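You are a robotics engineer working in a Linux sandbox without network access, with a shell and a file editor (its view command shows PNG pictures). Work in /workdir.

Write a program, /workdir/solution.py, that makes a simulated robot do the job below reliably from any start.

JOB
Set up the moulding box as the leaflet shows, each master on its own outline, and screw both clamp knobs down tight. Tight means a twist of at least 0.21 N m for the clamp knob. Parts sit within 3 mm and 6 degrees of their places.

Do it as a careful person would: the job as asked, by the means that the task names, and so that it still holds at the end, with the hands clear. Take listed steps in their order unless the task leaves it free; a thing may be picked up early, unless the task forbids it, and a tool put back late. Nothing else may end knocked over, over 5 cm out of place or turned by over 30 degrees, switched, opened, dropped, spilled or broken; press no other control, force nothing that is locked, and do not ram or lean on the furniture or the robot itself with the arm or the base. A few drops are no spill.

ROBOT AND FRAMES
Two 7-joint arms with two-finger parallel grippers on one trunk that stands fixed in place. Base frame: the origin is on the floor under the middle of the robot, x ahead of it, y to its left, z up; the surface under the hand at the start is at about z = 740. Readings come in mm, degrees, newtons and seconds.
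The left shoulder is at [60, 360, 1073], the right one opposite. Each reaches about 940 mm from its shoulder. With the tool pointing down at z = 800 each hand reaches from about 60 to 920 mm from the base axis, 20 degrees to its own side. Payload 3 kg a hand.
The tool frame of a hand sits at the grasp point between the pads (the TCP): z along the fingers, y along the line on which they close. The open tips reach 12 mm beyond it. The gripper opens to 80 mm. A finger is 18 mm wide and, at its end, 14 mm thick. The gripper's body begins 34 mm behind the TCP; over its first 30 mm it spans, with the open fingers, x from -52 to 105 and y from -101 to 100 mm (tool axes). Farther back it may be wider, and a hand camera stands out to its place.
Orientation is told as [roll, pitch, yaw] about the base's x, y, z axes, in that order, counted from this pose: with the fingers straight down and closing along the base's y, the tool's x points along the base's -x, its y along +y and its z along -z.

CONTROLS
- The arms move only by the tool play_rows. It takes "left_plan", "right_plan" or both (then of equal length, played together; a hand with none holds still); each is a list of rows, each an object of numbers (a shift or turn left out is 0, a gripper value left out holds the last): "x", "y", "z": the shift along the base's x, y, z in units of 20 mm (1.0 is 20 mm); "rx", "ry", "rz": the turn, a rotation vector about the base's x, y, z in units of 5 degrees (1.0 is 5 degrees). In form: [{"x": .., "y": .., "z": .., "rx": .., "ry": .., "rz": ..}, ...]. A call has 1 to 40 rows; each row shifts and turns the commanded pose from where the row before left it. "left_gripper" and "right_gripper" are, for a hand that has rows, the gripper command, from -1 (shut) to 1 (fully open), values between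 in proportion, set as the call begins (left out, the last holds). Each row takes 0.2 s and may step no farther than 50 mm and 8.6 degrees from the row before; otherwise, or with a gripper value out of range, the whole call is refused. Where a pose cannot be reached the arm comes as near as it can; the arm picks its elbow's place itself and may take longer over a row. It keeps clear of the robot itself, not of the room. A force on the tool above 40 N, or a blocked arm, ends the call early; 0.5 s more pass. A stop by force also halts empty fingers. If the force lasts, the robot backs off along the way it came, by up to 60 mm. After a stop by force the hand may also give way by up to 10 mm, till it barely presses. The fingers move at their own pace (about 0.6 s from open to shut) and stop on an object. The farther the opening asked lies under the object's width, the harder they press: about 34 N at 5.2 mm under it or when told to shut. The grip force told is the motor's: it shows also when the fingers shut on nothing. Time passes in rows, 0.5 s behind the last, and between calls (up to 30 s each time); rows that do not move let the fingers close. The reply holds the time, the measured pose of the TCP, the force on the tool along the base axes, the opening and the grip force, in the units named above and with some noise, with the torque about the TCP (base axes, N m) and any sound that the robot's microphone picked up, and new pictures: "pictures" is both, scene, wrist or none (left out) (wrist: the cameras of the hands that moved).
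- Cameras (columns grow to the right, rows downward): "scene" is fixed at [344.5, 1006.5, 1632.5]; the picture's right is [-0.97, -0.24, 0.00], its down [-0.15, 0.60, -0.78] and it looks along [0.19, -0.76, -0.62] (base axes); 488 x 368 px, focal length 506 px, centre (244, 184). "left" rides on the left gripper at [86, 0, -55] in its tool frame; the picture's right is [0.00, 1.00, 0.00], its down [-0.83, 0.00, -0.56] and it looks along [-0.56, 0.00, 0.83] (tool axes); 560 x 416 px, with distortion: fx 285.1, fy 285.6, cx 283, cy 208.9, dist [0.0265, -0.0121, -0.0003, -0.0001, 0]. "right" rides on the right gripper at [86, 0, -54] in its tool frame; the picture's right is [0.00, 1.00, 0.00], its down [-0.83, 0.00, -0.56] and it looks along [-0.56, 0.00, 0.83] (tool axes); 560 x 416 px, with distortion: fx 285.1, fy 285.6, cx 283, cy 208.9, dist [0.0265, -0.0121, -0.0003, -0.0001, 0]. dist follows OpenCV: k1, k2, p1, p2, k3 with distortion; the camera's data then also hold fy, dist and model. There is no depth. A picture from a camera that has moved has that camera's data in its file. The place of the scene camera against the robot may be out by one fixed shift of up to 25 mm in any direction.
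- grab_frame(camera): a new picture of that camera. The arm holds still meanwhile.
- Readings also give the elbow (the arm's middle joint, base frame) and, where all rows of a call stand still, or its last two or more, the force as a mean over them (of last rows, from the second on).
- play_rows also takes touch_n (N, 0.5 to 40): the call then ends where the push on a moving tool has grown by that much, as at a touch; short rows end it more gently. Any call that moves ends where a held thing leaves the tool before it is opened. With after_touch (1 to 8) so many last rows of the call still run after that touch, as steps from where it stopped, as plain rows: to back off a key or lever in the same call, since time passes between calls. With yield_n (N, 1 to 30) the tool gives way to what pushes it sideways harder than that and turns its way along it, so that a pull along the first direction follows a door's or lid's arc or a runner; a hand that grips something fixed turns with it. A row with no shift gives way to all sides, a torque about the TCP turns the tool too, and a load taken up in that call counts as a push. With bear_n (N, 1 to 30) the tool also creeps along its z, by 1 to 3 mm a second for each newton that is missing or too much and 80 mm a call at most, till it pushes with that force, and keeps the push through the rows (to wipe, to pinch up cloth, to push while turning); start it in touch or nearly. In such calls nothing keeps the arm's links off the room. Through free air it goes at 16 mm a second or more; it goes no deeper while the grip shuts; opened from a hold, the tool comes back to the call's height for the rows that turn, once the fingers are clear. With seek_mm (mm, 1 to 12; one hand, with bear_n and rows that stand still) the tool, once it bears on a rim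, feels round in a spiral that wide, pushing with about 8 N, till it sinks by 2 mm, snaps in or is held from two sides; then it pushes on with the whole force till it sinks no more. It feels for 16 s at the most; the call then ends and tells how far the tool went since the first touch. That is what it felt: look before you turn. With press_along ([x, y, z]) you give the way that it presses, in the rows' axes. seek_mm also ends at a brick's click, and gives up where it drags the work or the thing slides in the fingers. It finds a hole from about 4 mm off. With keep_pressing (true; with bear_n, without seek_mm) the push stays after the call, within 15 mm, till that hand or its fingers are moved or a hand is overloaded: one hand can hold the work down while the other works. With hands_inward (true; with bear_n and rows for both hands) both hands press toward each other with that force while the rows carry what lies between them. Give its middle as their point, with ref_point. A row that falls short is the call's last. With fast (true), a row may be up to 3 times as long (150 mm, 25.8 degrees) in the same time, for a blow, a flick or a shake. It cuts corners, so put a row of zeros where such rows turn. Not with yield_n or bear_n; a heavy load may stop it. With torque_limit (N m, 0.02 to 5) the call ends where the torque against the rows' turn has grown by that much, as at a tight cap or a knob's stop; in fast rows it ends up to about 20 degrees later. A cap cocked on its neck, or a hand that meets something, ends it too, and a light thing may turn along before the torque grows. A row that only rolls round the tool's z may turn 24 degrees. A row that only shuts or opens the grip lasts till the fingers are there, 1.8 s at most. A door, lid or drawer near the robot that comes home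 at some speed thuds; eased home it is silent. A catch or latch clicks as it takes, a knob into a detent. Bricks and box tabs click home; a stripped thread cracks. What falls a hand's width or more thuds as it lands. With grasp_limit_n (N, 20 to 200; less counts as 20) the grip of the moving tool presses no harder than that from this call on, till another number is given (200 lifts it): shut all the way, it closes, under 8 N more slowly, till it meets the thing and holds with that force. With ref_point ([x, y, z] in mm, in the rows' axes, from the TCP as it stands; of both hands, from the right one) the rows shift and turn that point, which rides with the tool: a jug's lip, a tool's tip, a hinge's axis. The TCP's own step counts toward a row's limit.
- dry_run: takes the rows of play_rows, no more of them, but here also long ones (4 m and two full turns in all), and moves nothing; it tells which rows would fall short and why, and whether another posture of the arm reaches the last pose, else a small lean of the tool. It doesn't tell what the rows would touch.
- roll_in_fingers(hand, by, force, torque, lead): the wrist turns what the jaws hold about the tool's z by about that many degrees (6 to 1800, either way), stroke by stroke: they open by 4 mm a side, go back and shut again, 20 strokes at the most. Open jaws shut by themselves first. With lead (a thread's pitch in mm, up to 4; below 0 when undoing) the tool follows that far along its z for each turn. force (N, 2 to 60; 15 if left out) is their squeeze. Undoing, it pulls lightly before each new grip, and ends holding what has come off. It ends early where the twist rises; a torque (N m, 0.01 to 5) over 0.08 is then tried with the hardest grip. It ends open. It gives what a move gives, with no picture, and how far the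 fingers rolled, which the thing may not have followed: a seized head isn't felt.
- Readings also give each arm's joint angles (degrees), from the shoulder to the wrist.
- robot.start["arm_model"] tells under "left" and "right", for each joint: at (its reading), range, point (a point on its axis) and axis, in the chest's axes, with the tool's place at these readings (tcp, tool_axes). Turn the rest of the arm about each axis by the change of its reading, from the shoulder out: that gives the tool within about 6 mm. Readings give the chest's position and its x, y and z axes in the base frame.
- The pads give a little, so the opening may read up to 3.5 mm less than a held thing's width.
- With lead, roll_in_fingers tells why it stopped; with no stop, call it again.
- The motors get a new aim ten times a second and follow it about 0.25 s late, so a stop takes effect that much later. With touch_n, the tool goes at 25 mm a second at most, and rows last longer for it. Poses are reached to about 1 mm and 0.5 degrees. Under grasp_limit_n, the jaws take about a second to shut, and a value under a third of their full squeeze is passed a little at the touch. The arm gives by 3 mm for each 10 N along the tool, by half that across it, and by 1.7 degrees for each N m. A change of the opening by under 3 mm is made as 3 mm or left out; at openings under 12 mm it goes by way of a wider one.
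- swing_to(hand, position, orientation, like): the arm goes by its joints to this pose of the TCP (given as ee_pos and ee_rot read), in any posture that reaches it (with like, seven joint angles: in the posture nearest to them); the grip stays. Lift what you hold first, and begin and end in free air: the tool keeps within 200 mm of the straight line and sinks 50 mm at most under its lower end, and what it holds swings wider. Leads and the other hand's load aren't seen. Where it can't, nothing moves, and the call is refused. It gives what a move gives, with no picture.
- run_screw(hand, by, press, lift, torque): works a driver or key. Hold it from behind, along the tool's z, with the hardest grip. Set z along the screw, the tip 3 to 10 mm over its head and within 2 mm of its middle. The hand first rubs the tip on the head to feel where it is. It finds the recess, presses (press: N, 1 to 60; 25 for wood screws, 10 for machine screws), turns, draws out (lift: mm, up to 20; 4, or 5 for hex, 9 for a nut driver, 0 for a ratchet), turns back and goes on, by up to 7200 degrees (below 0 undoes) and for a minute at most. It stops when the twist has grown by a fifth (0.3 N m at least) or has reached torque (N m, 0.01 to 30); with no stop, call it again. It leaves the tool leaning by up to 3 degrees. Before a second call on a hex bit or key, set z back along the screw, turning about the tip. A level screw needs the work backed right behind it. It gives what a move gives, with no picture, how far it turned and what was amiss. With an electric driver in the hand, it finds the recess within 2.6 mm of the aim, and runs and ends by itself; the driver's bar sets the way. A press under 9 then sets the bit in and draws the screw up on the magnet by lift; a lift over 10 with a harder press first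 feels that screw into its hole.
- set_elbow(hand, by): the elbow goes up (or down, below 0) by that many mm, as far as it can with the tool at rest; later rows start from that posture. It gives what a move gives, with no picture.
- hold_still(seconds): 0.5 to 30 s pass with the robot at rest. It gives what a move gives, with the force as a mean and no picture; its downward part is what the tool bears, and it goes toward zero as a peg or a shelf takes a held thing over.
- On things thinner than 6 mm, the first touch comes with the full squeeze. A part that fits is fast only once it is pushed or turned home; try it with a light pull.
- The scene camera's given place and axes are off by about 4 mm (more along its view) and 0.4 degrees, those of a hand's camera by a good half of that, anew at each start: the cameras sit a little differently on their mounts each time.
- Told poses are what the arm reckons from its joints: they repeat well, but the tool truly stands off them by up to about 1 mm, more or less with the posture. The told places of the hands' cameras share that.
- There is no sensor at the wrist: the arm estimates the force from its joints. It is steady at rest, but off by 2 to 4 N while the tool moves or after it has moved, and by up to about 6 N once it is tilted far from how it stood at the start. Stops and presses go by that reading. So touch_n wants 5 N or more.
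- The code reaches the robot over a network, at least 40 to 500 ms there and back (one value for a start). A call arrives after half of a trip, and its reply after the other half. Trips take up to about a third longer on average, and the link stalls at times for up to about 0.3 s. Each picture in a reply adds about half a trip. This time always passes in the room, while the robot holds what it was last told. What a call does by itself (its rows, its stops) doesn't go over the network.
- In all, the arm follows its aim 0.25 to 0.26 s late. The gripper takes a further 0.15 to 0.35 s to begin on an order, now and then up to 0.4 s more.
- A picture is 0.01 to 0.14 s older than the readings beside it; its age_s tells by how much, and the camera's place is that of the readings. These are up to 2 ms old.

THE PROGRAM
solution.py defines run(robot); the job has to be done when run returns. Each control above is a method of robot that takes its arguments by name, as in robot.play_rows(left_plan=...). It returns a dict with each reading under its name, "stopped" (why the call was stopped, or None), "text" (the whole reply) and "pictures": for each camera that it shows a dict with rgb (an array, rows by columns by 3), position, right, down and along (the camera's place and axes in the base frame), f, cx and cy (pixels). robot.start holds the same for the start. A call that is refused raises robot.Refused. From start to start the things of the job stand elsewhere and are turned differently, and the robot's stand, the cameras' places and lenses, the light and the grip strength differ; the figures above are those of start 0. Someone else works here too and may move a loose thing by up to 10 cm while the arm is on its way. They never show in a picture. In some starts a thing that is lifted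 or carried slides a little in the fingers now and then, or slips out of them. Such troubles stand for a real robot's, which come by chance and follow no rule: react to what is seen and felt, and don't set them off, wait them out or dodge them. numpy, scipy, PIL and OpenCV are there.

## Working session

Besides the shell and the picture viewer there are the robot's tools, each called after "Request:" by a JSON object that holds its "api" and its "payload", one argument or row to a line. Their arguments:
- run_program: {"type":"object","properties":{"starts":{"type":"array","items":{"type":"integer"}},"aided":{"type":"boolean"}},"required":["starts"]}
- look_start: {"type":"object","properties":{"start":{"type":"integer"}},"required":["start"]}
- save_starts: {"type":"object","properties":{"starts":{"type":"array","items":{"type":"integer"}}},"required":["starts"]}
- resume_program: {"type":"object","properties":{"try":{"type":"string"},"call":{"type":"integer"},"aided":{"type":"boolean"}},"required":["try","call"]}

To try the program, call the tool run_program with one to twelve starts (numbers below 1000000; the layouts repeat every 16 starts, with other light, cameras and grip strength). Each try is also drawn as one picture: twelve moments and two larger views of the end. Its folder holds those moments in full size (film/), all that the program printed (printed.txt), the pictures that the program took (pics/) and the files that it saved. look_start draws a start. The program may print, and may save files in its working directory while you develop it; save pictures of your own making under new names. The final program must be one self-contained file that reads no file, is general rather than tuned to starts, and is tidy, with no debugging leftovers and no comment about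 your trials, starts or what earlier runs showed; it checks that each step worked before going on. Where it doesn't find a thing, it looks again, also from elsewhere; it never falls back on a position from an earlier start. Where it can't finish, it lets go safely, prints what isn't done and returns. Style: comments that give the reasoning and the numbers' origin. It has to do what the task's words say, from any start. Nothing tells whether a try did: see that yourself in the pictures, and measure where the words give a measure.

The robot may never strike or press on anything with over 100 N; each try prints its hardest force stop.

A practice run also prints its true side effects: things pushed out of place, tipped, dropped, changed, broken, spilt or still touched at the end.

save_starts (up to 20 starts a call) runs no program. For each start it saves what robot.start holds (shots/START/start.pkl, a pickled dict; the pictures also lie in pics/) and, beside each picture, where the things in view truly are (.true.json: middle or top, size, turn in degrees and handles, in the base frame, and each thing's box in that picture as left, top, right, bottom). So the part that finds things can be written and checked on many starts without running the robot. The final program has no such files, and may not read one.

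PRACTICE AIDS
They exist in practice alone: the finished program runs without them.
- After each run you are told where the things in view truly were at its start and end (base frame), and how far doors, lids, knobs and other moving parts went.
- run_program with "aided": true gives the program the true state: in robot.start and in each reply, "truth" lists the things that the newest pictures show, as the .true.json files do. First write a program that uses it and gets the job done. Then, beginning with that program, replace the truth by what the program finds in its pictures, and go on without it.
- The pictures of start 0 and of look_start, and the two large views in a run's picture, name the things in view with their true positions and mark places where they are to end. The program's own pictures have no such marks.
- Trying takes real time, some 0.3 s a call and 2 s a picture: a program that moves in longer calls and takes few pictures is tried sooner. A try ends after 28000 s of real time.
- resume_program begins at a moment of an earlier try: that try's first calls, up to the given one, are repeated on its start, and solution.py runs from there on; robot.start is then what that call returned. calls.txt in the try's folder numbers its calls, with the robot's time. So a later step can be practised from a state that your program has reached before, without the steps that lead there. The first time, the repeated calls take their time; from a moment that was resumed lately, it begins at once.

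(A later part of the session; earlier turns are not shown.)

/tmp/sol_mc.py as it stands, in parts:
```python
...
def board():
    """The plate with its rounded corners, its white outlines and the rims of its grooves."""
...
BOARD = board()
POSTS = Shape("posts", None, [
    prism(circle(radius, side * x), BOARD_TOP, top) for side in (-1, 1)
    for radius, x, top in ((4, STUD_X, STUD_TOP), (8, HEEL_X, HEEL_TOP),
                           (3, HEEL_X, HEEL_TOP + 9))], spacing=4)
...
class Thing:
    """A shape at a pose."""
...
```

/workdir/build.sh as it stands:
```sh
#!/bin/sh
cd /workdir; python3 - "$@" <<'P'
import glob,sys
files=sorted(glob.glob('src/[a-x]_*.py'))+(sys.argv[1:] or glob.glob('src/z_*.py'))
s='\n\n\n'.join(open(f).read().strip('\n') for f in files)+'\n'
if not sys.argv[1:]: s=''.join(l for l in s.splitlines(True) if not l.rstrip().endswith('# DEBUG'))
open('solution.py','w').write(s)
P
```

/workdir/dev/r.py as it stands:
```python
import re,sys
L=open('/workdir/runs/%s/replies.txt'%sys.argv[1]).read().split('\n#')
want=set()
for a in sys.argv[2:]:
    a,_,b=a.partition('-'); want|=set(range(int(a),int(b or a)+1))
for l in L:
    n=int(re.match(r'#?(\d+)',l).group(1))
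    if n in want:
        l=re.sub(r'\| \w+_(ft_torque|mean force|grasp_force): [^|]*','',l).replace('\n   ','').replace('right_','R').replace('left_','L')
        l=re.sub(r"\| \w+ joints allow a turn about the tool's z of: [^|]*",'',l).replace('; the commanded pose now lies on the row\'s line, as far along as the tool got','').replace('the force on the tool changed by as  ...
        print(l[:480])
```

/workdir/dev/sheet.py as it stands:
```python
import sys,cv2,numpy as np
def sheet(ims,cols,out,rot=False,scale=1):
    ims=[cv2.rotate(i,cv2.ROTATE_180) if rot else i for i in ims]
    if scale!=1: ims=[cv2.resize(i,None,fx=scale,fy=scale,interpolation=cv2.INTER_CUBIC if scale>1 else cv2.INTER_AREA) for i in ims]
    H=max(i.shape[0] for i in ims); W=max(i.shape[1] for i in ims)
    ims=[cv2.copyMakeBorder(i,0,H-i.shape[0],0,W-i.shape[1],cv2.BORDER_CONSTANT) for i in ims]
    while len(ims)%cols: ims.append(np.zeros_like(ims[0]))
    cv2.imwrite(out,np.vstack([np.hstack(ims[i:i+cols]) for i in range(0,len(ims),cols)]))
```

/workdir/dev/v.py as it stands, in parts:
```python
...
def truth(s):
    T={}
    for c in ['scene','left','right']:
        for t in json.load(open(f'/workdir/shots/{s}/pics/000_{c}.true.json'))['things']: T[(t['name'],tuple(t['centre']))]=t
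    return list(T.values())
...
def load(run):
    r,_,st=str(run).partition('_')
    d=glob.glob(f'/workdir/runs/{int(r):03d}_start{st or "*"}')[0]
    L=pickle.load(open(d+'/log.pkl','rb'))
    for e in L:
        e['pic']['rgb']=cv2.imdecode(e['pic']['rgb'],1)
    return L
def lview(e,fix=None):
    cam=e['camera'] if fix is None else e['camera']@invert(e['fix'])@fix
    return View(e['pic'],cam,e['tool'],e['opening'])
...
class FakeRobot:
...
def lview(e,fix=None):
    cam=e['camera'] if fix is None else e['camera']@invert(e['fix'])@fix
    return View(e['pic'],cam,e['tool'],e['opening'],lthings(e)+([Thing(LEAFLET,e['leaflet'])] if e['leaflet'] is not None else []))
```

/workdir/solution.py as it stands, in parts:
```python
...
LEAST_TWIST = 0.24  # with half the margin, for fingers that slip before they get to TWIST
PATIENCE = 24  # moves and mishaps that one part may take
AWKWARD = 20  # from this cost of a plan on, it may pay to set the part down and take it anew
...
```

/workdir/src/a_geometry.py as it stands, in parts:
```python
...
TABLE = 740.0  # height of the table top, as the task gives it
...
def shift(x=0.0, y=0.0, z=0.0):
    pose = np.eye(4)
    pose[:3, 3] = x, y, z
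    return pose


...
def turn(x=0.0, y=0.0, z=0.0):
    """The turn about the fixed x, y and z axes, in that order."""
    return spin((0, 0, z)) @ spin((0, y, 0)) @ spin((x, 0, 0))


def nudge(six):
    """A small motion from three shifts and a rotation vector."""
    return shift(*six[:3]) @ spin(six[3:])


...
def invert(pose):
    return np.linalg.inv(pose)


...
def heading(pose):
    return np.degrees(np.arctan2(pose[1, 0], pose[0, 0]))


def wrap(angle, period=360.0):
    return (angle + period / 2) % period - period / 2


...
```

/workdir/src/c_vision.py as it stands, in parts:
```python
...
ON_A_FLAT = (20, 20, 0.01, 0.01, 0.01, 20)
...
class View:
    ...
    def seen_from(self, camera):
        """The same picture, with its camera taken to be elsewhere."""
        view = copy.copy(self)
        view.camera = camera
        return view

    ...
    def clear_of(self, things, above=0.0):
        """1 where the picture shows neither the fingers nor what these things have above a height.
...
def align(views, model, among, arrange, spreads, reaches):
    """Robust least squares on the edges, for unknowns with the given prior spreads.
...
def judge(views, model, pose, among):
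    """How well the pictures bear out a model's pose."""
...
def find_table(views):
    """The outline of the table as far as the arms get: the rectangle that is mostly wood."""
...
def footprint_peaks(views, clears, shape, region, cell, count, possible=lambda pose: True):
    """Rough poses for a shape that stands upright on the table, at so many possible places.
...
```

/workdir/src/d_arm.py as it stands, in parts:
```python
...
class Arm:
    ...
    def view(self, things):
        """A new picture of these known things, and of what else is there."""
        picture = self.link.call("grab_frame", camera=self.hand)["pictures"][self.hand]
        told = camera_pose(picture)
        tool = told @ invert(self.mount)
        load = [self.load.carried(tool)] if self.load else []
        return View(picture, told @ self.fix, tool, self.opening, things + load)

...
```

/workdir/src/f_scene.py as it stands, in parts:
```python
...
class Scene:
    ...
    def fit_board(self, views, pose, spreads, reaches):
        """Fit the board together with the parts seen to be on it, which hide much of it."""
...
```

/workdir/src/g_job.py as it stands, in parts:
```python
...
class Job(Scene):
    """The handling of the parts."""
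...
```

```bash
cd /workdir; cp runs/025_start349/solution.py /workdir/dev/final_025.py; sed -i 's/^PATIENCE = 24/PATIENCE = 4/' solution.py; grep -n "^PATIENCE" solution.py; cat src/d_arm.py
```

```text
1767:PATIENCE = 4  # moves and mishaps that one part may take
# ---------------------------------------------------------------- the arms

DOWN = np.diag([-1.0, 1.0, -1.0, 1.0])  # the tool's axes at roll, pitch and yaw 0
Posture = namedtuple("Posture", "wrist slack swivel bend twist")


def split_turn(pose):
    """A tool's orientation as a yaw, and a lean (rotation vector) that comes before it."""
    _, _, z, w = Rotation.from_matrix((pose @ DOWN)[:3, :3]).as_quat()
    yaw = np.degrees(2 * np.arctan2(z, w))
    return yaw, turn_between(DOWN, turn(z=-yaw) @ pose)


def tool_pose(position, yaw, lean=(0, 0, 0)):
    return shift(*position) @ turn(z=yaw) @ spin(lean) @ DOWN


def camera_pose(picture):
    left, _, right = np.linalg.svd(np.c_[picture["right"], picture["down"], picture["along"]])
    pose = shift(*picture["position"])
    pose[:3, :3] = left @ right
    return pose


class Load(Thing):
    """A part in the tool frame. taken: how it lay there when the fingers shut."""

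    def __init__(self, shape, pose):
        super().__init__(shape, pose)
        self.taken = pose


class Link:
    """The robot, with its newest readings."""

    def __init__(self, robot):
        self.robot, self.readings = robot, dict(robot.start)

    def call(self, control, **arguments):
        try:
            reply = getattr(self.robot, control)(**arguments)
        except self.robot.Refused as refusal:
            raise Trouble(f"{control} was refused: {refusal}") from refusal
        self.readings.update(reply)
        return reply


class Arm:
    """One arm with its gripper and its camera."""

    # From robot.start["arm_model"]: the lengths from shoulder to elbow to wrist,
    # the kink of the forearm's axis, and the wrist's place against the TCP.
    UPPER, LOWER, KINK = 326.6, 392.8, np.radians(12.1)
    WRIST_BACK, WRIST_OUT = 207.0, 88.0

    def __init__(self, link, hand):
        self.link, self.hand = link, hand
        self.side = 1 if hand == "left" else -1
        start = link.robot.start
        self.shoulder = np.add(start["arm_model"][hand]["point"][0], start["chest position"])
        self.mount = invert(self.pose) @ camera_pose(start["pictures"][hand])
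        self.fix = np.eye(4)  # the camera's true place against its told one
        self.load = None  # what the fingers hold
        self.shunned = []  # poses at which something went wrong
        # Out to its own side, clear of the work and of the other arm.
        self.home = tool_pose((380, 600 * self.side, TABLE + 290), 0)

    def reading(self, name):
        return self.link.readings[f"{self.hand}_{name}"]

    @property
    def pose(self):
        return shift(*self.reading("ee_pos")) @ turn(*self.reading("ee_rot")) @ DOWN

    @property
    def opening(self):
        return self.reading("width")

    def view(self, things):
        """A new picture of these known things, and of what else is there."""
        picture = self.link.call("grab_frame", camera=self.hand)["pictures"][self.hand]
        told = camera_pose(picture)
        tool = told @ invert(self.mount)
        load = [self.load.carried(tool)] if self.load else []
        return View(picture, told @ self.fix, tool, self.opening, things + load)

    def posture(self, pose):
        """The arm at this pose with its elbow up.

        slack: how much farther it could stretch. bend: the angle between
        forearm and tool. swivel and twist: the angles of the joints before and
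        after that, from the middle of their ranges of +-164 degrees. The wrist
        lies in the plane of forearm and tool, which depends on the wrist in
        turn: a few rounds settle that.
        """
        axis = pose[:3, 2]
        hub = pose[:3, 3] - self.WRIST_BACK * axis
        forearm, outward = unit(hub - self.shoulder), np.zeros(3)
        for _ in range(4):
            outward = unit(0.2 * outward + forearm - axis * (forearm @ axis))
            wrist = hub - self.WRIST_OUT * outward
            way = wrist - self.shoulder
            span = length(way)
            cosine = (span ** 2 + self.LOWER ** 2 - self.UPPER ** 2) / (2 * span * self.LOWER)
            rise = np.arcsin(way[2] / span) - np.arccos(min(cosine, 1)) - self.KINK
            forearm = unit(way * (1, 1, 0)) * np.cos(rise) + (0, 0, np.sin(rise))
        bend = np.degrees(np.arctan2(forearm @ outward, forearm @ axis))
        roll = np.degrees(np.arctan2(-outward @ pose[:3, 1], -outward @ pose[:3, 0]))
        swivel = np.degrees(np.arccos(unit(np.cross(forearm, axis)) @ unit(np.cross(UP, forearm))))
        return Posture(wrist, self.UPPER + self.LOWER - span, swivel, bend,
                       wrap(roll + 45 * self.side))

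    def reaches(self, pose):
        """Within the arm's length and its joints' ranges, and with the wrist off the trunk."""
        wrist, slack, swivel, bend, twist = self.posture(pose)
        return (1 < slack < 470 and swivel < 110 and bend > 12 and abs(twist) < 152
                and wrist[0] > 230)

    def bearing(self, point):
        """The direction from the shoulder to a point."""
        return np.degrees(np.arctan2(point[1] - self.shoulder[1], point[0] - self.shoulder[0]))

    def yaw(self, pose):
        """The tool's yaw, counted so that a change of it never passes the joint's stop."""
        rough = self.posture(pose).twist + self.bearing(pose[:3, 3]) - 45 * self.side
        return rough + wrap(split_turn(pose)[0] - rough)

    def line(self, start, goal, step):
        """Poses along the straight way, at most a step and 8 degrees apart."""
        ends = [np.r_[pose[:3, 3], self.yaw(pose), split_turn(pose)[1]] for pose in (start, goal)]
        change = ends[1] - ends[0]
        count = max(1, length(change[:3]) / step, (abs(change[3]) + length(change[4:])) / 8)
        return [tool_pose(at[:3], at[3], at[4:])
                for at in np.linspace(*ends, int(np.ceil(count)) + 1)[1:]]

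    def play(self, rows, **options):
        reply = self.link.call("play_rows", **{f"{self.hand}_plan": rows}, **options)
        if self.load and ("left the tool" in (reply["stopped"] or "") or self.opening < 4):
            raise Dropped(self)
        return reply

    def move(self, *corners, step=40, **options):
        """Go straight from corner to corner. Tells whether the last one was come to.

        The rows start from the measured pose, so the small lag that the arm
        rests with drops out of a move that goes on in the same direction.
        """
        poses = [self.pose]
        for corner in corners:
            if len(poses) > 1:  # the arm lags: a row at rest keeps it from cutting the corner
                poses.append(poses[-1])
            poses += self.line(poses[-1], corner, step)
        rows = [dict(zip(("x", "y", "z", "rx", "ry", "rz"), map(float, np.r_[
            (b[:3, 3] - a[:3, 3]) / 20, turn_between(a, b) / 5])))
            for a, b in zip(poses, poses[1:])]
        stopped = any(self.play(rows[first:first + 40], **options)["stopped"]
                      for first in range(0, len(rows), 40))
        return not stopped and max(apart(self.pose, poses[-1])) < 5

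    def rise(self, height, step=12):
        return self.move(shift(z=height) @ self.pose, step=step)

    def feel(self, *corners):
        """Go slowly till something is touched. Tells how far short of the last corner that was."""
        self.move(*corners, step=2, touch_n=8)  # 8 N: twice the error of the force in motion
        return apart(self.pose, corners[-1])[0]

    def rub(self, way):
        """Press the load down with 10 N while it goes this way, or else round in a spiral."""
        if length(way):
            rows = [dict(zip("xyz", map(float, way / 8 / 20)))] * 8 + [{}] * 4
            self.play(rows, bear_n=10, press_along=[0, 0, -1])
        else:
            self.play([{}] * 5, bear_n=10, press_along=[0, 0, -1], seek_mm=4)

    def grip(self, opening):
        """Open the fingers to so many mm; 0 shuts them with full force."""
        self.play([{}], **{f"{self.hand}_gripper": float(np.clip(opening / 40 - 1, -1, 1))})

    def raise_elbow(self):
        """The elbow drifts sideways as the arm works; posture() needs it at the top."""
        joints = self.reading("joint angles")
        if abs(joints[2]) > 15 and abs(joints[1]) > 15:
            self.link.call("set_elbow", hand=self.hand, by=300)

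    @property
    def wound_up(self):
        """Passing the upright, the upper arm may turn half round, and then soon meets a stop."""
        return abs(self.reading("joint angles")[2]) > 90

    def unwind(self, way_home):
        """Go home, where there is room to swing, and take a posture like that of the start."""
        self.move(*way_home, step=30)
        if apart(self.pose, self.home)[0] < 100:
            self.link.call("swing_to", hand=self.hand, position=self.home[:3, 3].tolist(),
                           orientation=[0, 0, 0],
                           like=list(self.link.robot.start[f"{self.hand}_joint angles"]))


class Dropped(Trouble):
    """What a hand held has slipped out of it."""

    def __init__(self, arm):
        super().__init__(f"the {arm.load.shape.name} slipped out of the fingers")
        self.thing, arm.load = arm.load.carried(arm.pose), None
```

Request:
{"api": "run_program", "payload": {
  "starts": [349],
  "aided": true
}}

```text
start 349: the program ran to its end; ended at 328 s after 95 calls; force stops 0; side effects: none; picture: runs/026_start349/film.png
truly, at the start (base frame, mm): moulding board middle [593.0, 50.0, 782.0], turned -91.0 degrees; frog master middle [724.0, -161.0, 749.0], turned 85.0 degrees; heart master middle [416.0, 1.0, 749.0], turned 131.0 degrees; butterfly master middle [482.0, 23.0, 749.0], turned -74.0 degrees; long wall middle [720.0, 278.0, 762.0], turned -80.0 degrees; end wall middle [447.0, 340.0, 762.0], turned -91.0 degrees; clamp strap middle [452.0, 203.0, 745.0], turned -91.0 degrees; long wall middle [579.0, 364.0, 762.0], turned -78.0 degrees; end wall middle [500.0, 313.0, 762.0], turned -93.0 degrees; clamp strap middle [614.0, -203.0, 745.0], turned 65.0 degrees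; clamp knob middle [441.0, -128.0, 748.0], turned 157.0 degrees; clamp knob middle [546.0, -307.0, 748.0], turned -100.0 degrees; leaflet middle [891.0, -27.0, 873.0], turned -97.0 degrees
truly, at the end (base frame, mm): moulding board middle [593.0, 50.0, 782.0], turned -91.0 degrees; frog master middle [724.0, -161.0, 749.0], turned 85.0 degrees; heart master middle [743.0, 91.0, 749.0], turned -61.0 degrees; butterfly master middle [482.0, 23.0, 749.0], turned -74.0 degrees; long wall middle [720.0, 278.0, 762.0], turned -80.0 degrees; long wall middle [579.0, 364.0, 762.0], turned -78.0 degrees; end wall middle [500.0, 313.0, 762.0], turned -93.0 degrees; clamp strap middle [614.0, -203.0, 745.0], turned 65.0 degrees; clamp knob middle [441.0, -128.0, 748.0], turned 157.0 degrees; clamp knob middle [546.0, -307.0, 748.0], turned -100.0 degrees; chubby brush middle [408.0, -690.0, 746.0], turned -87.0 degrees; chubby brush middle [456.0, -690.0, 746.0], turned -92.0 degrees; case lid middle [598.0, -660.0, 770.0], turned -90.0 degrees
undone 11 troubles 2
```

```bash
cd /workdir; cat runs/026_start349/log.txt; cd dev; python3 r.py 026_start349 43-58 | cut -c1-700
```

```text
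      [pic 0 #3 t=3]
      [pic 1 #5 t=6]
      [pic 2 #8 t=8]
      [pic 3 #10 t=11]
  find board [596.9  36.4 740. ] 88.8 [   0.5     0.37 4133.38]
  leaflet [802. -13.] -97 0.43 [0.65 0.52]
      [pic 4 #14 t=21]
      [pic 5 #16 t=24]
      [pic 6 #19 t=29]
  calibrate right [-3.53  0.71  0.48 -1.53 -1.2  -1.66  0.23 -0.26 -0.01] [    0.54     0.41 11112.49]
  calibrate right [-3.47  0.73  0.54 -1.02 -1.58 -1.63  0.13 -0.37 -0.06] [    0.55     0.42 11217.18]
      [pic 7 #24 t=41]
      [pic 8 #26 t=45]
      [pic 9 #28 t=48]
  calibrate left [-1.07  0.36 -0.05  2.25  2.86  1.82 -0.    0.01 -0.22] [    0.58     0.44 10466.86]
  calibrate left [-1.13  0.31 -0.06  2.35  2.91  1.95  0.01 -0.02 -0.22] [    0.57     0.43 10473.26]
  found 0.75 clamp strap [ 614.4 -202.9  745. ] 64.5 [  0.95   0.95 455.53]
  found 0.75 end wall [499.1 312.5 762. ] 87.4 [  0.94   0.89 378.93]
  found 0.75 clamp strap [451.4 202.4 745. ] -91.0 [  0.89   0.89 489.57]
  found 0.75 heart master [417.1   0.7 749.2] 130.4 [  0.9    0.88 672.91]
  found 0.75 clamp knob [ 546.9 -307.3  748.5] 24.7 [  0.87   0.87 157.24]
  found 0.75 long wall [578.6 363.5 762. ] 101.9 [   0.89    0.84 1129.41]
  found 0.75 frog master [ 724.5 -161.1  748.8] 83.7 [  0.87   0.8  186.04]
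  found 0.75 clamp knob [ 441.5 -128.2  748.5] 35.4 [  0.8    0.79 345.39]
  found 0.4 long wall [719.3 277.3 762. ] 99.4 [  0.86   0.68 530.68]
  found 0.4 butterfly master [481.5  23.1 749.2] -74.6 [  0.68   0.64 834.49]
  found 0.4 end wall [446.1 340.5 762. ] 89.2 [  0.92   0.62 330.51]
      [pic 10 #32 t=78]
take heart master left cost 7.4 lean 0 [-1.5 -1.   0. ] [0. 0. 0.] [  0.88   0.87 396.82]
  width 37.0 for 37.7 28.7 [ 0.9 -0.6 -0.1]
      [pic 11 #38 t=94]
   firm [-0.8  1.4 -0.6] [ 0.1  0.3 -0.1] [  0.88   0.78 291.53] 37.0
   slid [-1.8  1.4 -0. ] [ 0.1  0.5 -0.3] [  0.78   0.7  290.28] 37.0
   board [ 0.72 -0.02 -0.04] [ 0.    0.   -0.03] [   0.51    0.4  2742.46]
      [pic 12 #41 t=97]
   firm [-0.8  1.5 -0.7] [ 0.1  0.4 -0.6] [  0.9    0.9  289.96] 37.0
   slid [-2.   1.6 -0. ] [ 0.3  1.  -0.2] [  0.69   0.69 273.36] 37.0
   board [-0.56  0.88  0.85] [ 0.   -0.   -0.06] [   0.49    0.38 3036.23]
   stopped [-0.13  0.36  4.57] high 4.7
   RUB 0 [1.27 0.26 4.57] high 4.7 None
   RUB 0 [ 1.47 -0.64  4.57] high 4.7 None
      [pic 13 #49 t=141]
   firm [-0.8  1.4 -0.6] [0.  0.3 0. ] [  0.85   0.77 287.03] 37.0
   slid [-1.9  1.5 -0. ] [ 0.2  0.9 -0.2] [  0.71   0.63 285.05] 37.0
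   board [ 0.44 -0.64 -0.85] [0. 0. 0.] [   0.53    0.42 2850.26]
      [pic 14 #51 t=143]
   firm [-0.7  1.4 -0.7] [ 0.1  0.5 -0.4] [  0.9    0.9  291.91] 37.0
   slid [-2.   1.6 -0. ] [ 0.2  1.4 -0.1] [  0.62   0.62 270.18] 37.0
   board [-0.56  0.51  0.81] [-0. -0. -0.] [   0.5     0.4  3028.13]
   stopped [ 0.03 -0.58  4.32] high 4.4
   RUB 0 [-0.57 -1.78  4.52] high 4.6 None
   RUB 0 [-0.37 -2.88  4.52] high 4.6 None
Trouble: the heart master does not go in.
      [pic 15 #58 t=191]
   firm [-0.6  1.5 -0.8] [ 0.1  0.5 -0.5] [  0.92   0.92 288.38] 37.0
   slid [-2.   1.6 -0. ] [ 0.3  1.2 -0.4] [  0.67   0.67 287.11] 37.0
  set down heart master [744.5  91.6 749.5] low 0.2 tilt 0
      [pic 16 #65 t=204]
take heart master left cost 6.4 lean 0 [-2.2  0.8  0. ] [-0.  -0.  -2.4] [  0.81   0.75 391.61]
  width 37.0 for 37.7 28.6 [-0.1 -0.4  0.5]
      [pic 17 #70 t=217]
   firm [-0.7  1.7 -0.5] [ 0.1  0.4 -0.9] [  0.88   0.79 300.08] 37.0
   slid [-1.6  1.7 -0. ] [-0.   1.4 -1.1] [  0.74   0.66 290.1 ] 37.0
   board [ 0.54 -0.47 -0.83] [0.   0.   0.02] [   0.51    0.4  2710.4 ]
      [pic 18 #72 t=219]
   firm [-0.7  1.7 -0.5] [ 0.1  0.6 -0.8] [  0.9   0.9 313.8] 37.0
   slid [-1.6  1.9 -0.1] [ 0.1  1.8 -0.2] [  0.66   0.66 298.25] 37.0
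   board [-0.49  0.68  0.56] [ 0.   -0.   -0.01] [   0.5     0.39 3016.74]
   stopped [ 0.69 -0.63  5.85] high 5.9
   RUB 0 [ 0.79 -2.63  6.05] high 6.1 None
   RUB 0 [-0.21 -4.03  5.85] high 5.9 None
      [pic 19 #79 t=262]
   firm [ 1.   2.  -1.5] [ 0.1 -0.9 -0.9] [  0.87   0.79 308.73] 37.0
   slid [-1.3  2.   0. ] [ 0.1 -1.3 -0.8] [  0.45   0.38 312.36] 37.0
   board [ 0.82 -0.73 -0.66] [-0.    0.    0.06] [   0.51    0.4  2696.57]
      [pic 20 #81 t=264]
   firm [ 0.9  1.9 -1.4] [ 0.  -1.  -1.2] [  0.89   0.89 313.93] 37.0
   slid [-1.3  1.9  0. ] [ 0.1 -1.3 -1. ] [  0.49   0.49 311.85] 37.0
   board [-0.71  0.44  0.97] [ 0.   -0.   -0.06] [   0.51    0.4  3030.07]
   stopped [ 0.53 -0.26  6.02] high 5.4
   RUB 0 [-0.27 -2.16  5.72] high 5.1 None
   RUB 0 [-0.27 -3.56  5.62] high 5.0 None
Trouble: the heart master does not go in.
      [pic 21 #88 t=313]
   firm [ 0.8  1.9 -1.2] [ 0.  -0.6 -1.2] [  0.91   0.91 309.08] 37.0
   slid [-1.1  2.   0. ] [-0.  -0.5 -1. ] [  0.52   0.52 300.41] 37.0
  set down heart master [743.6  92.  750.7] low 1.5 tilt 0
Not done: one frog master is not in place.
Not done: one heart master is not in place.
Not done: one butterfly master is not in place.
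Not done: one long wall is not in place.
Not done: one long wall is not in place.
Not done: one end wall is not in place.
Not done: one end wall is not in place.
Not done: one clamp strap is not in place.
Not done: one clamp strap is not in place.
Not done: one clamp knob is not in place.
Not done: one clamp knob is not in place.
real 424 cpu 44
43 play_rows {'Lplan': 4, 'touch_n': 8} t: 102.8 | Lee_pos: [590.6, 40.3, 781.6] | Lee_rot: [0.0, -0.5, -61.5] | Lft_force: [1.4, -0.4, 0.9] | Lwidth: 37.0 | Ljoint angles: [43.9, 38.7, -12.7, 110.4, 15.5, 32.0, -40.7] 
44 play_rows {'Lplan': 7, 'touch_n': 8} t: 104.7 | Lee_pos: [590.7, 39.9, 777.6] | Lee_rot: [0.0, -0.5, -61.5] | Lft_force: [0.7, -0.2, 0.1] | Lwidth: 37.0 | Ljoint angles: [43.7, 39.3, -12.5, 110.1, 15.5, 31.7, -40.6] | stopped in row 6 (left hand): TOUCH
45 play_rows {'Lplan': 5, 'bear_n': 10, 'press_along': [0, 0, -1], 'seek_mm': 4} t: 121.8 | Lee_pos: [592.1, 39.8, 777.6] | Lee_rot: [0.4, -0.7, -62.5] | Lft_force: [1.2, 0.9, 7.9] | Lwidth: 37.0 | Ljoint angles: [42.6, 39.2, -11.3, 110.1, 13.8, 31.1, -40.5] | the left tool went since the first touch: [0.8, 0.1, 0.0]
46 play_rows {'Lplan': 5, 'bear_n': 10, 'press_along': [0, 0, -1], 'seek_mm': 4} t: 138.7 | Lee_pos: [592.3, 38.9, 777.6] | Lee_rot: [0.5, -0.6, -62.0] | Lft_force: [3.4, 0.6, 6.6] | Lwidth: 37.0 | Ljoint angles: [41.7, 39.2, -10.4, 110.0, 12.5, 31.2, -39.0] | the left tool went since the first touch: [0.3, -0.7, 0.0]
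47 play_rows {'Lplan': 3} t: 140.0 | Lee_pos: [588.8, 39.3, 847.1] | Lee_rot: [-0.4, -0.3, -61.0] | Lft_force: [0.8, -0.6, -0.3] | Lwidth: 37.0 | Ljoint angles: [42.5, 30.5, -11.6, 112.0, 10.3, 38.4, -36.7] 
48 play_rows {'Lplan': 1} t: 140.9 | Lee_pos: [590.6, 39.6, 852.0] | Lee_rot: [0.1, -0.5, -61.6] | Lft_force: [0.0, 0.0, 0.8] | Lwidth: 37.0 | Ljoint angles: [42.5, 30.0, -11.8, 112.1, 9.8, 38.4, -36.9] 
49 grab_frame {'camera': 'left'}
50 play_rows {'Lplan': 2} t: 143.0 | Lee_pos: [591.8, 39.2, 813.9] | Lee_rot: [-0.2, -0.8, -61.0] | Lft_force: [1.4, -1.4, 1.2] | Lwidth: 37.0 | Ljoint angles: [41.2, 34.5, -10.3, 111.3, 11.2, 34.6, -37.5] 
51 grab_frame {'camera': 'left'}
52 play_rows {'Lplan': 12, 'touch_n': 8} t: 147.0 | Lee_pos: [590.6, 38.8, 790.5] | Lee_rot: [0.1, -0.9, -61.4] | Lft_force: [2.1, -0.6, 0.1] | Lwidth: 37.0 | Ljoint angles: [40.8, 37.2, -9.5, 110.9, 11.5, 31.9, -37.9] 
53 play_rows {'Lplan': 5, 'touch_n': 8} t: 148.7 | Lee_pos: [590.7, 38.9, 781.8] | Lee_rot: [0.3, -0.4, -61.9] | Lft_force: [0.8, -0.1, 0.7] | Lwidth: 37.0 | Ljoint angles: [40.8, 38.4, -9.5, 110.4, 11.1, 31.6, -38.0] 
54 play_rows {'Lplan': 7, 'touch_n': 8} t: 150.5 | Lee_pos: [590.8, 38.8, 777.3] | Lee_rot: [0.3, -0.8, -61.6] | Lft_force: [1.9, 0.1, 1.9] | Lwidth: 37.0 | Ljoint angles: [40.4, 38.8, -9.1, 110.4, 11.4, 30.8, -38.0] | stopped in row 5 (left hand): TOUCH
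55 play_rows {'Lplan': 5, 'bear_n': 10, 'press_along': [0, 0, -1], 'seek_mm': 4} t: 167.8 | Lee_pos: [590.2, 37.6, 777.5] | Lee_rot: [0.5, -0.9, -61.3] | Lft_force: [2.8, -1.1, 7.3] | Lwidth: 37.0 | Ljoint angles: [39.7, 38.7, -8.2, 110.6, 10.2, 30.4, -36.8] | the left tool went since the first touch: [-0.6, -1.5, 0.0]
56 play_rows {'Lplan': 5, 'bear_n': 10, 'press_along': [0, 0, -1], 'seek_mm': 4} t: 184.8 | Lee_pos: [590.4, 36.5, 777.5] | Lee_rot: [0.3, -0.7, -61.9] | Lft_force: [-0.1, 0.6, 7.4] | Lwidth: 37.0 | Ljoint angles: [38.7, 38.8, -7.2, 110.2, 8.9, 30.7, -36.4] | the left tool went since the first touch: [0.3, -1.0, 0.0]
57 play_rows {'Lplan': 11} t: 191.3 | Lee_pos: [743.5, 92.7, 789.8] | Lee_rot: [0.1, -0.5, -30.2] | Lft_force: [1.5, -1.0, -1.0] | Lwidth: 37.0 | Ljoint angles: [30.8, 54.8, -12.5, 77.9, 13.7, 48.2, -15.9] 
58 grab_frame {'camera': 'left'}
```

```bash
cd /workdir; ./build.sh; python3 - <<'E'
import glob,re,numpy as np
cal=[];brd=[];fb=[]
for f in sorted(glob.glob('runs/0*/log.txt')):
    L=open(f).read().splitlines()
    c=[list(map(float,re.findall(r'\[([^\]]*)\]',l)[1].split())) for l in L if l.startswith('  calibrate')]
    if len(c)>=4:
        cal.append((f[5:-8],round(max(c[0][1],c[1][1]),2),round(min(c[0][1],c[1][1]),2),round(max(c[2][1],c[3][1]),2),round(min(c[2][1],c[3][1]),2)))
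    for l in L:
        if l.startswith('   board'):
            b=list(map(float,re.findall(r'\[([^\]]*)\]',l)[2].split())); brd.append((b[0],b[1],f))
        if l.startswith('  find board'):
            b=list(map(float,re.findall(r'\[([^\]]*)\]',l)[1].split())); fb.append((b[0],b[1],f[5:-8]))
print(len(cal))
for c in sorted(cal,key=lambda c:min(c[1],c[3]))[:14]: print(c)
print(np.percentile([c[1] for c in cal],[5,25,50,75,95]),np.percentile([c[2] for c in cal],[5,25,50,75,95]))
print(sorted(fb,key=lambda b:b[1])[:12])
b=np.array([x[0] for x in brd if '026_' not in x[2]]); print(len(b),np.percentile(b,[0,.1,.5,1,2,5,25,50,75,95]))
for x in sorted([x for x in brd if '026_' not in x[2]])[:25]: print(x)
E
cat dev/t43.py; cat dev/t27.py
```

```text
97
('026_start349', 0.42, 0.41, 0.44, 0.43)
('017_start256', 0.64, 0.51, 0.71, 0.59)
('021_start297', 0.64, 0.53, 0.71, 0.59)
('021_start292', 0.7, 0.59, 0.66, 0.54)
('021_start301', 0.69, 0.57, 0.66, 0.55)
('017_start258', 0.69, 0.57, 0.67, 0.56)
('016_start236', 0.68, 0.58, 0.7, 0.58)
('016_start246', 0.68, 0.56, 0.68, 0.56)
('017_start254', 0.68, 0.56, 0.75, 0.63)
('019_start268', 0.68, 0.58, 0.68, 0.55)
('020_start278', 0.68, 0.57, 0.74, 0.63)
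('022_start310', 0.68, 0.57, 0.69, 0.57)
('016_start237', 0.69, 0.57, 0.69, 0.56)
('016_start247', 0.72, 0.6, 0.69, 0.58)
[0.68  0.7   0.72  0.74  0.762] [0.568 0.58  0.6   0.62  0.65 ]
[(0.39, 0.32, '021_start294'), (0.43, 0.33, '019_start271'), (0.51, 0.37, '017_start258'), (0.5, 0.37, '024_start331'), (0.5, 0.37, '026_start349'), (0.52, 0.39, '016_start246'), (0.49, 0.39, '020_start274'), (0.52, 0.41, '016_start238'), (0.59, 0.43, '022_start311'), (0.58, 0.45, '016_start247'), (0.57, 0.45, '021_start295'), (0.57, 0.46, '021_start293')]
3158 [0.34 0.56 0.61 0.64 0.68 0.72 0.81 0.85 0.89 0.93]
(0.34, 0.18, 'runs/023_start318/log.txt')
(0.38, 0.3, 'runs/023_start316/log.txt')
(0.55, 0.48, 'runs/024_start334/log.txt')
(0.56, 0.49, 'runs/022_start308/log.txt')
(0.56, 0.49, 'runs/024_start334/log.txt')
(0.57, 0.51, 'runs/021_start297/log.txt')
(0.58, 0.49, 'runs/019_start260/log.txt')
(0.58, 0.49, 'runs/021_start297/log.txt')
(0.59, 0.46, 'runs/017_start249/log.txt')
(0.59, 0.52, 'runs/017_start252/log.txt')
(0.59, 0.55, 'runs/023_start329/log.txt')
(0.59, 0.55, 'runs/023_start330/log.txt')
(0.6, 0.48, 'runs/021_start297/log.txt')
(0.61, 0.54, 'runs/021_start295/log.txt')
(0.61, 0.55, 'runs/024_start340/log.txt')
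(0.61, 0.56, 'runs/016_start236/log.txt')
(0.61, 0.56, 'runs/016_start244/log.txt')
(0.62, 0.54, 'runs/016_start241/log.txt')
(0.62, 0.54, 'runs/017_start252/log.txt')
(0.62, 0.55, 'runs/017_start256/log.txt')
(0.62, 0.56, 'runs/023_start321/log.txt')
(0.63, 0.5, 'runs/024_start334/log.txt')
(0.63, 0.53, 'runs/021_start290/log.txt')
(0.63, 0.54, 'runs/017_start259/log.txt')
(0.63, 0.56, 'runs/022_start314/log.txt')
# survey on logs, against the truth
from v import *
import io,contextlib
np.set_printoptions(suppress=True,linewidth=200,legacy="1.25",precision=2)
for run in sys.argv[1:]:
    L=load(run); n=int(run.split('_')[1]); j=Job(FakeRobot(n%16)); it=iter(L); j.find_missing=lambda:None
    def nv():
        e=dict(next(it)); e['loose']=[]; return lview(e,np.eye(4))
    j.overview=lambda:[nv() for _ in range(4)]; j.views_round=lambda *a:[nv() for _ in range(3)]
    out=io.StringIO()
    with contextlib.redirect_stdout(out): j.look_round()
    T=[t for t in (ltruth(L[:10]) or truth(n%16)) if t['name'] in BY and t['name']!='moulding board']
    bad=[]
    for th in j.loose:
        c=[t for t in T if t['name']==th.shape.name]
        if not c: continue
        t=min(c,key=lambda t:length(th.middle[:2]-t['centre'][:2])); d=length(th.middle[:2]-t['centre'][:2]); a=abs(wrap(heading(th.pose)-t['yaw'],th.shape.symmetry))
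        if d>4 or (a>5 and th.shape is not KNOB): bad.append((th.shape.name,th.middle.round(),t['centre'],round(d),round(a)))
    print(run,'missing',[m.name for m in j.missing()],bad,flush=True)
# tracked fits on a log: board, take, load
from v import *
np.set_printoptions(suppress=True,linewidth=200,legacy="1.25")
run=sys.argv[1]; L=load(run); n=int(run.split('_')[1])
for i,e in enumerate(L):
    if e['by'] not in('lower_into','put_in','tighten'): continue
    j=ljob(e,n); v=lview(e); arm=j.arms[e['hand']=='right']
    if e['load']: arm.load=Thing(BY[e['load'][0]],e['load'][1])
    out=[]
    for off in ((0,0),(2.5,0),(0,-2.5)):
        f=j.fit_board([v],shift(*off)@e['board'],(3,3,0.5,0.01,0.01,1),(8,5,3,2,2))
        stud=lambda P:min(moved(P,[(-118,0,84),(118,0,84),(0,0,19)]),key=lambda p:length(p-v.tool[:3,3]))
        out.append('%s %.2f %.2f %d'%((stud(f.pose)-stud(e['board'])).round(1),*f[1:]))
    g=j.fit_board([v],shift(30,25)@e['board'],(3,3,0.5,0.01,0.01,1),(8,5,3,2,2))
    print(i,e['by'],e['load'] and e['load'][0],' | '.join(out),' far: %.2f %.2f'%g[1:3])
```

```bash
cd /workdir/dev; cat ed.py; export OMP_NUM_THREADS=1; cat > t60.py <<'E'
# basin of the board fit: far views, one near view
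from v import *
np.set_printoptions(suppress=True,linewidth=220,legacy="1.25",precision=2)
for run in sys.argv[1:]:
    L=load(run); n=int(run.split('_')[1]); j=Job(FakeRobot(n%16))
    def nv(e):
        e=dict(e); e['loose']=[]; e['board']=None; e['leaflet']=None; return lview(e,np.eye(4))
    far=[nv(e) for e in L[:4]]
    t=[t for t in truth(n%16) if t['name']=='moulding board'][0]; P=shift(*t['centre'][:2],TABLE)@turn(z=t['yaw'])
    j.table=find_table(far)
    poses=footprint_peaks(far,[v.clear_of([]) for v in far],BOARD,j.table,4,3)
    print(run,'peaks',[tuple((invert(P)@p)[:2,3].round().astype(int))+(round(wrap(heading(p)-t['yaw'],180)),) for p in poses])
    for dy in (-12,0,12):
        out=[]
        for dx in (-24,-18,-12,-6,0,6,12,18,24):
            t0=time.time(); f=j.fit_board(far,P@shift(dx,dy),ON_A_FLAT,(10,6,4,3,2)); d=(invert(P)@f.pose)[:2,3]
            out.append('%3d,%3d %.2f'%(*d.round(),f.sharp))
        print('  ',dy,' | '.join(out),'%.2fs'%(time.time()-t0))
E
python3 t60.py 26_349 21_294 19_271 17_258 24_331 16_236
```

```text
def sub(f,a,b,n=1):
    p='/workdir/src/'+f; s=open(p).read(); assert s.count(a)>=1,(f,a); assert n==0 or s.count(a)==n,(f,a,s.count(a)); open(p,'w').write(s.replace(a,b))
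def between(f,a,b,new):
    p='/workdir/src/'+f; s=open(p).read(); i=s.index(a); j=s.index(b,i) if b else len(s); open(p,'w').write(s[:i]+new+s[j:])
26_349 peaks [(7, 5, 2), (7, 5, 2), (-88, -69, 86), (-88, -69, 86), (-84, -68, 89), (-84, -68, 89), (-84, -36, 88), (-84, -36, 88), (-85, -28, -70), (-85, -28, -70)]
   -12 -21, -4 0.33 | -11, -3 0.36 |  -4, -3 0.38 |  -4, -1 0.41 |  -4, -1 0.43 |   3, -6 0.46 |  13, -5 0.37 |  13, -5 0.37 |  17, -5 0.31 0.17s
   0 -15,  4 0.47 |  -5,  4 0.63 |  -5,  4 0.63 |  -5,  4 0.63 |  -5,  4 0.64 |  -5,  4 0.64 |  13,  4 0.50 |  13,  4 0.50 |  13,  4 0.49 0.18s
   12 -15,  4 0.46 |  -5,  4 0.62 |  -5,  4 0.63 |  -5,  4 0.63 |  -5,  4 0.63 |  13,  4 0.50 |  13,  4 0.50 |  13,  4 0.49 |  13,  4 0.49 0.18s
21_294 peaks [(4, 2, 2), (4, 2, 2), (84, 4, 2), (84, 4, 2), (84, 4, -2), (84, 4, -2), (46, 251, -3), (46, 251, -3)]
   -12 -23, -2 0.40 | -11, -2 0.44 |   2, -3 0.59 |   2, -3 0.59 |   2, -3 0.59 |   2, -3 0.58 |   9, -3 0.46 |   9, -3 0.46 |  21, -3 0.41 0.20s
   0 -25,  1 0.29 | -11,  2 0.33 |  -1,  2 0.38 |   0,  1 0.39 |   0,  1 0.40 |   0,  1 0.40 |   3,  2 0.37 |   8,  3 0.34 |  19,  3 0.31 0.19s
   12 -22,  9 0.41 | -11,  8 0.43 |  -3,  8 0.51 |  -3,  8 0.51 |  -3,  8 0.50 |   9,  8 0.45 |   9,  8 0.44 |   9,  8 0.44 |  20,  8 0.39 0.19s
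19_271 peaks [(2, -3, -2), (2, -3, -2), (286, 17, -81), (286, 17, -81), (-86, 82, 87), (-86, 82, 87)]
   -12 -24, -6 0.41 |  -3, -6 0.48 |  -2, -5 0.47 |  -1, -5 0.47 |  -1, -5 0.47 |   8, -6 0.45 |   8, -6 0.45 |   8, -6 0.45 |  22, -6 0.40 0.19s
   0 -25, -4 0.35 |  -4,  1 0.44 |  -2,  2 0.43 |  -2,  5 0.62 |  -2,  5 0.63 |  -2,  2 0.43 |   0, -4 0.44 |   8, -4 0.38 |  22, -4 0.35 0.19s
   12 -22,  6 0.45 |  -2,  5 0.62 |  -2,  5 0.62 |  -2,  5 0.62 |  -2,  5 0.62 |  -2,  5 0.63 |   8,  6 0.46 |   8,  6 0.46 |  22,  6 0.43 0.19s
17_258 peaks [(6, 4, -1), (6, 4, -1), (-18, 244, -1), (-18, 244, -1), (-110, 244, 1), (-110, 244, 1)]
   -12 -12, -2 0.48 | -10, -1 0.49 | -10, -1 0.50 |  -2, -1 0.57 |  -2, -1 0.57 |  -2, -1 0.57 |  11, -1 0.46 |  11, -2 0.47 |  15, -2 0.44 0.19s
   0 -19,  2 0.39 |  -9,  2 0.43 |  -1,  1 0.53 |  -1,  1 0.52 |  -1,  1 0.52 |  -1,  1 0.52 |  11,  1 0.45 |  11,  1 0.45 |  12,  1 0.43 0.24s
   12 -23,  5 0.32 | -10,  5 0.37 | -10,  6 0.37 |  -1,  5 0.40 |  -1,  4 0.40 |   3,  4 0.44 |  11,  6 0.39 |  11,  6 0.38 |  22,  8 0.34 0.20s
24_331 peaks [(3, 0, 1), (3, 0, 1), (-389, -204, -1), (-389, -204, -1), (-397, -212, -15), (-397, -212, -15), (-297, 204, 9), (-297, 204, 9), (-301, 200, 2), (-301, 200, 2)]
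   -12 -16, -4 0.53 |  -5, -1 0.43 |  -1, -4 0.67 |  -1, -4 0.67 |  -1, -4 0.67 |  -1, -4 0.67 |  -1, -4 0.67 |  -1, -4 0.66 |  22, -4 0.48 0.20s
   0 -20,  4 0.38 |  -8,  4 0.40 |  -3,  4 0.48 |  -1, -1 0.49 |  -1, -1 0.50 |  -1, -1 0.50 |  -1, -1 0.49 |   2,  4 0.41 |  22,  4 0.38 0.20s
   12 -20,  4 0.39 | -11,  4 0.40 |  -3,  4 0.48 |  -3,  4 0.48 |  -3,  4 0.48 |  -3,  4 0.49 |  -3,  4 0.49 |   9,  4 0.40 |  22,  4 0.38 0.21s
16_236 peaks [(1, 2, 0), (1, 2, 0), (25, 3, 0), (25, 3, 0), (-20, 272, 18), (-20, 272, 18), (-24, 271, 21), (-24, 271, 21)]
   -12 -12,  1 0.59 |  -4,  1 0.74 |  -4,  1 0.74 |  -4,  1 0.74 |  -3,  1 0.74 |  -3,  1 0.74 |  -2,  1 0.70 |  10,  2 0.54 |  20,  0 0.44 0.19s
   0 -12,  1 0.59 |  -4,  1 0.74 |  -4,  1 0.74 |  -3,  1 0.74 |  -3,  1 0.74 |  -3,  1 0.74 |  -3,  1 0.74 |   9,  2 0.55 |  19,  2 0.52 0.19s
   12 -12,  1 0.59 |  -4,  1 0.74 |  -3,  1 0.74 |  -3,  1 0.74 |  -3,  1 0.74 |  -3,  1 0.74 |   3,  2 0.54 |  10,  2 0.54 |  19,  2 0.51 0.21s
```

```bash
cd /workdir/dev; export OMP_NUM_THREADS=1; cat > t61.py <<'E'
# basin of calibrate, and of one close view
from v import *
np.set_printoptions(suppress=True,linewidth=220,legacy="1.25",precision=2)
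for run in sys.argv[1:]:
    L=load(run); n=int(run.split('_')[1]); j=Job(FakeRobot(n%16))
    def nv(e):
        e=dict(e); e['loose']=[]; e['board']=None; e['leaflet']=None; return lview(e,np.eye(4))
    views=[nv(e) for e in L[4:7]+L[2:4]]
    t=[t for t in truth(n%16) if t['name']=='moulding board'][0]; P=shift(*t['centre'][:2],TABLE)@turn(z=t['yaw'])
    print(run)
    for dy in (-12,-6,0,6,12):
        out=[]
        for dx in (-24,-18,-12,-6,0,6,12,18,24):
            t0=time.time(); board=P@shift(dx,dy); model=[Thing(BOARD,np.eye(4))]; among=[Thing(POSTS,board)]
            def arrange(u,view): return shift(*u[:2])@board@turn(z=u[2]),view.camera@nudge(u[3:])
            u=align(views,model,among,arrange,(9,9,9,3,3,4,.3,.3,.3),(8,5,3,2,2))
            pose,fix=arrange(u,views[0])[0],nudge(u[3:]); f=judge([v.seen_from(v.camera@fix) for v in views],model,pose,among)
            d=(invert(P)@f.pose)[:2,3]
            out.append('%3d,%3d %.2f'%(*d.round(),f.score))
        print('  %3d'%dy,' | '.join(out),'%.2fs'%(time.time()-t0))
E
python3 t61.py 26_349 21_294 17_256 21_297
```

```text
26_349
  -12 -23,-16 0.16 | -14,-14 0.13 | -12,-14 0.14 |   1,-12 0.28 |   1,-12 0.28 |   7,-15 0.18 |  11,-14 0.17 |  20,-15 0.16 |  25,-14 0.15 0.30s
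   -6 -22,  0 0.39 | -13,  0 0.40 |  -1,  0 0.69 |   0,  1 0.70 |   0,  1 0.69 |   0,  1 0.69 |  12,  0 0.40 |  21,  1 0.38 |  25,  1 0.37 0.28s
    0 -22,  0 0.38 | -12,  0 0.41 |   0,  1 0.70 |   0,  1 0.70 |   0,  1 0.70 |   0,  1 0.70 |  12,  1 0.41 |  21,  0 0.38 |  24,  1 0.38 0.27s
    6 -21,  0 0.38 | -11,  1 0.40 |   0,  1 0.70 |   0,  1 0.70 |   0,  1 0.70 |   1,  3 0.44 |  12,  1 0.41 |  21,  1 0.36 |  24,  0 0.37 0.31s
   12 -24,  7 0.23 | -16,  7 0.26 | -13,  7 0.27 |  -7,  6 0.42 |  -6,  6 0.39 |   2,  7 0.24 |   7,  7 0.23 |  16,  7 0.22 |  21,  8 0.20 0.28s
21_294
  -12 -24,-14 0.17 | -16,-13 0.16 | -13,-14 0.18 |  -3,-13 0.21 |   0,-14 0.23 |   4,-13 0.17 |  12,-14 0.16 |  17,-14 0.14 |  23,-14 0.14 0.28s
   -6 -24, -5 0.26 | -17, -4 0.28 | -11, -5 0.30 |  -5, -4 0.39 |  -1, -5 0.36 |   1, -4 0.29 |   8, -4 0.28 |  16, -3 0.26 |  22, -3 0.26 0.28s
    0 -23,  1 0.41 | -11,  1 0.44 | -11,  1 0.44 |   1,  1 0.70 |   1,  1 0.70 |   1,  1 0.70 |  13,  1 0.43 |  19,  1 0.40 |  25,  1 0.40 0.27s
    6 -22,  1 0.41 | -11,  1 0.43 | -11,  1 0.44 |   1,  1 0.70 |   1,  1 0.70 |   1,  1 0.70 |  13,  1 0.43 |  19,  1 0.41 |  24,  1 0.40 0.28s
   12 -25, 10 0.33 | -17, 10 0.35 | -10,  9 0.34 |  -6,  9 0.46 |   0,  5 0.43 |   4,  8 0.42 |   8,  9 0.36 |  17,  9 0.33 |  20,  9 0.32 0.30s
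17_256
  -12 -23,-13 0.21 | -15,-13 0.20 | -12,-13 0.23 |  -3,-13 0.27 |   0,-12 0.30 |   1,-12 0.30 |  11,-13 0.20 |  18,-12 0.18 |  24,-12 0.19 0.32s
   -6 -24, -1 0.35 | -14, -1 0.35 | -12, -1 0.36 |   0,  0 0.64 |   0,  0 0.64 |   0,  0 0.64 |  11, -1 0.37 |  17, -1 0.33 |  23, -1 0.34 0.32s
    0 -24, -1 0.35 | -14, -1 0.35 | -13, -1 0.36 |   0,  0 0.64 |   0,  0 0.64 |   0,  0 0.64 |  11, -1 0.37 |  18, -1 0.34 |  23, -1 0.34 0.32s
    6 -23,  1 0.27 | -15,  0 0.27 | -10,  1 0.29 |   0, -1 0.64 |   0,  0 0.64 |   0,  0 0.51 |  12,  1 0.28 |  17,  0 0.22 |  24,  1 0.26 0.32s
   12 -25, 11 0.18 | -16, 11 0.19 | -13, 12 0.21 |  -6, 10 0.21 |  -1, 11 0.24 |   0, 11 0.23 |  11, 11 0.19 |  14, 11 0.18 |  23, 11 0.17 0.34s
21_297
  -12 -22, -9 0.18 | -14,-10 0.19 | -10, -9 0.18 |  -1,-10 0.24 |  -1,-10 0.24 |   8, -9 0.25 |  12,-10 0.24 |  18, -8 0.22 |  24, -9 0.19 0.25s
   -6 -27, -4 0.32 | -16, -4 0.34 | -12, -3 0.34 |  -1,  0 0.64 |  -1,  0 0.64 |  -1,  0 0.64 |   8, -5 0.39 |  15, -4 0.34 |  21, -4 0.35 0.27s
    0 -24,  0 0.37 | -13,  0 0.39 | -13,  0 0.40 |  -1,  0 0.64 |  -1,  0 0.64 |  -1,  0 0.64 |  11,  0 0.40 |  16,  0 0.39 |  22,  0 0.39 0.27s
    6 -24,  0 0.37 | -13,  0 0.39 | -13,  0 0.39 |  -1,  0 0.64 |  -1,  0 0.64 |  -1,  0 0.64 |  11,  0 0.40 |  15,  0 0.38 |  22,  0 0.39 0.29s
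   12 -24, 12 0.16 | -14, 12 0.16 | -13, 12 0.18 |  -1, 12 0.24 |  -1, 12 0.24 |   8, 12 0.20 |  10, 12 0.20 |  16, 13 0.17 |  23, 13 0.17 0.27s
```

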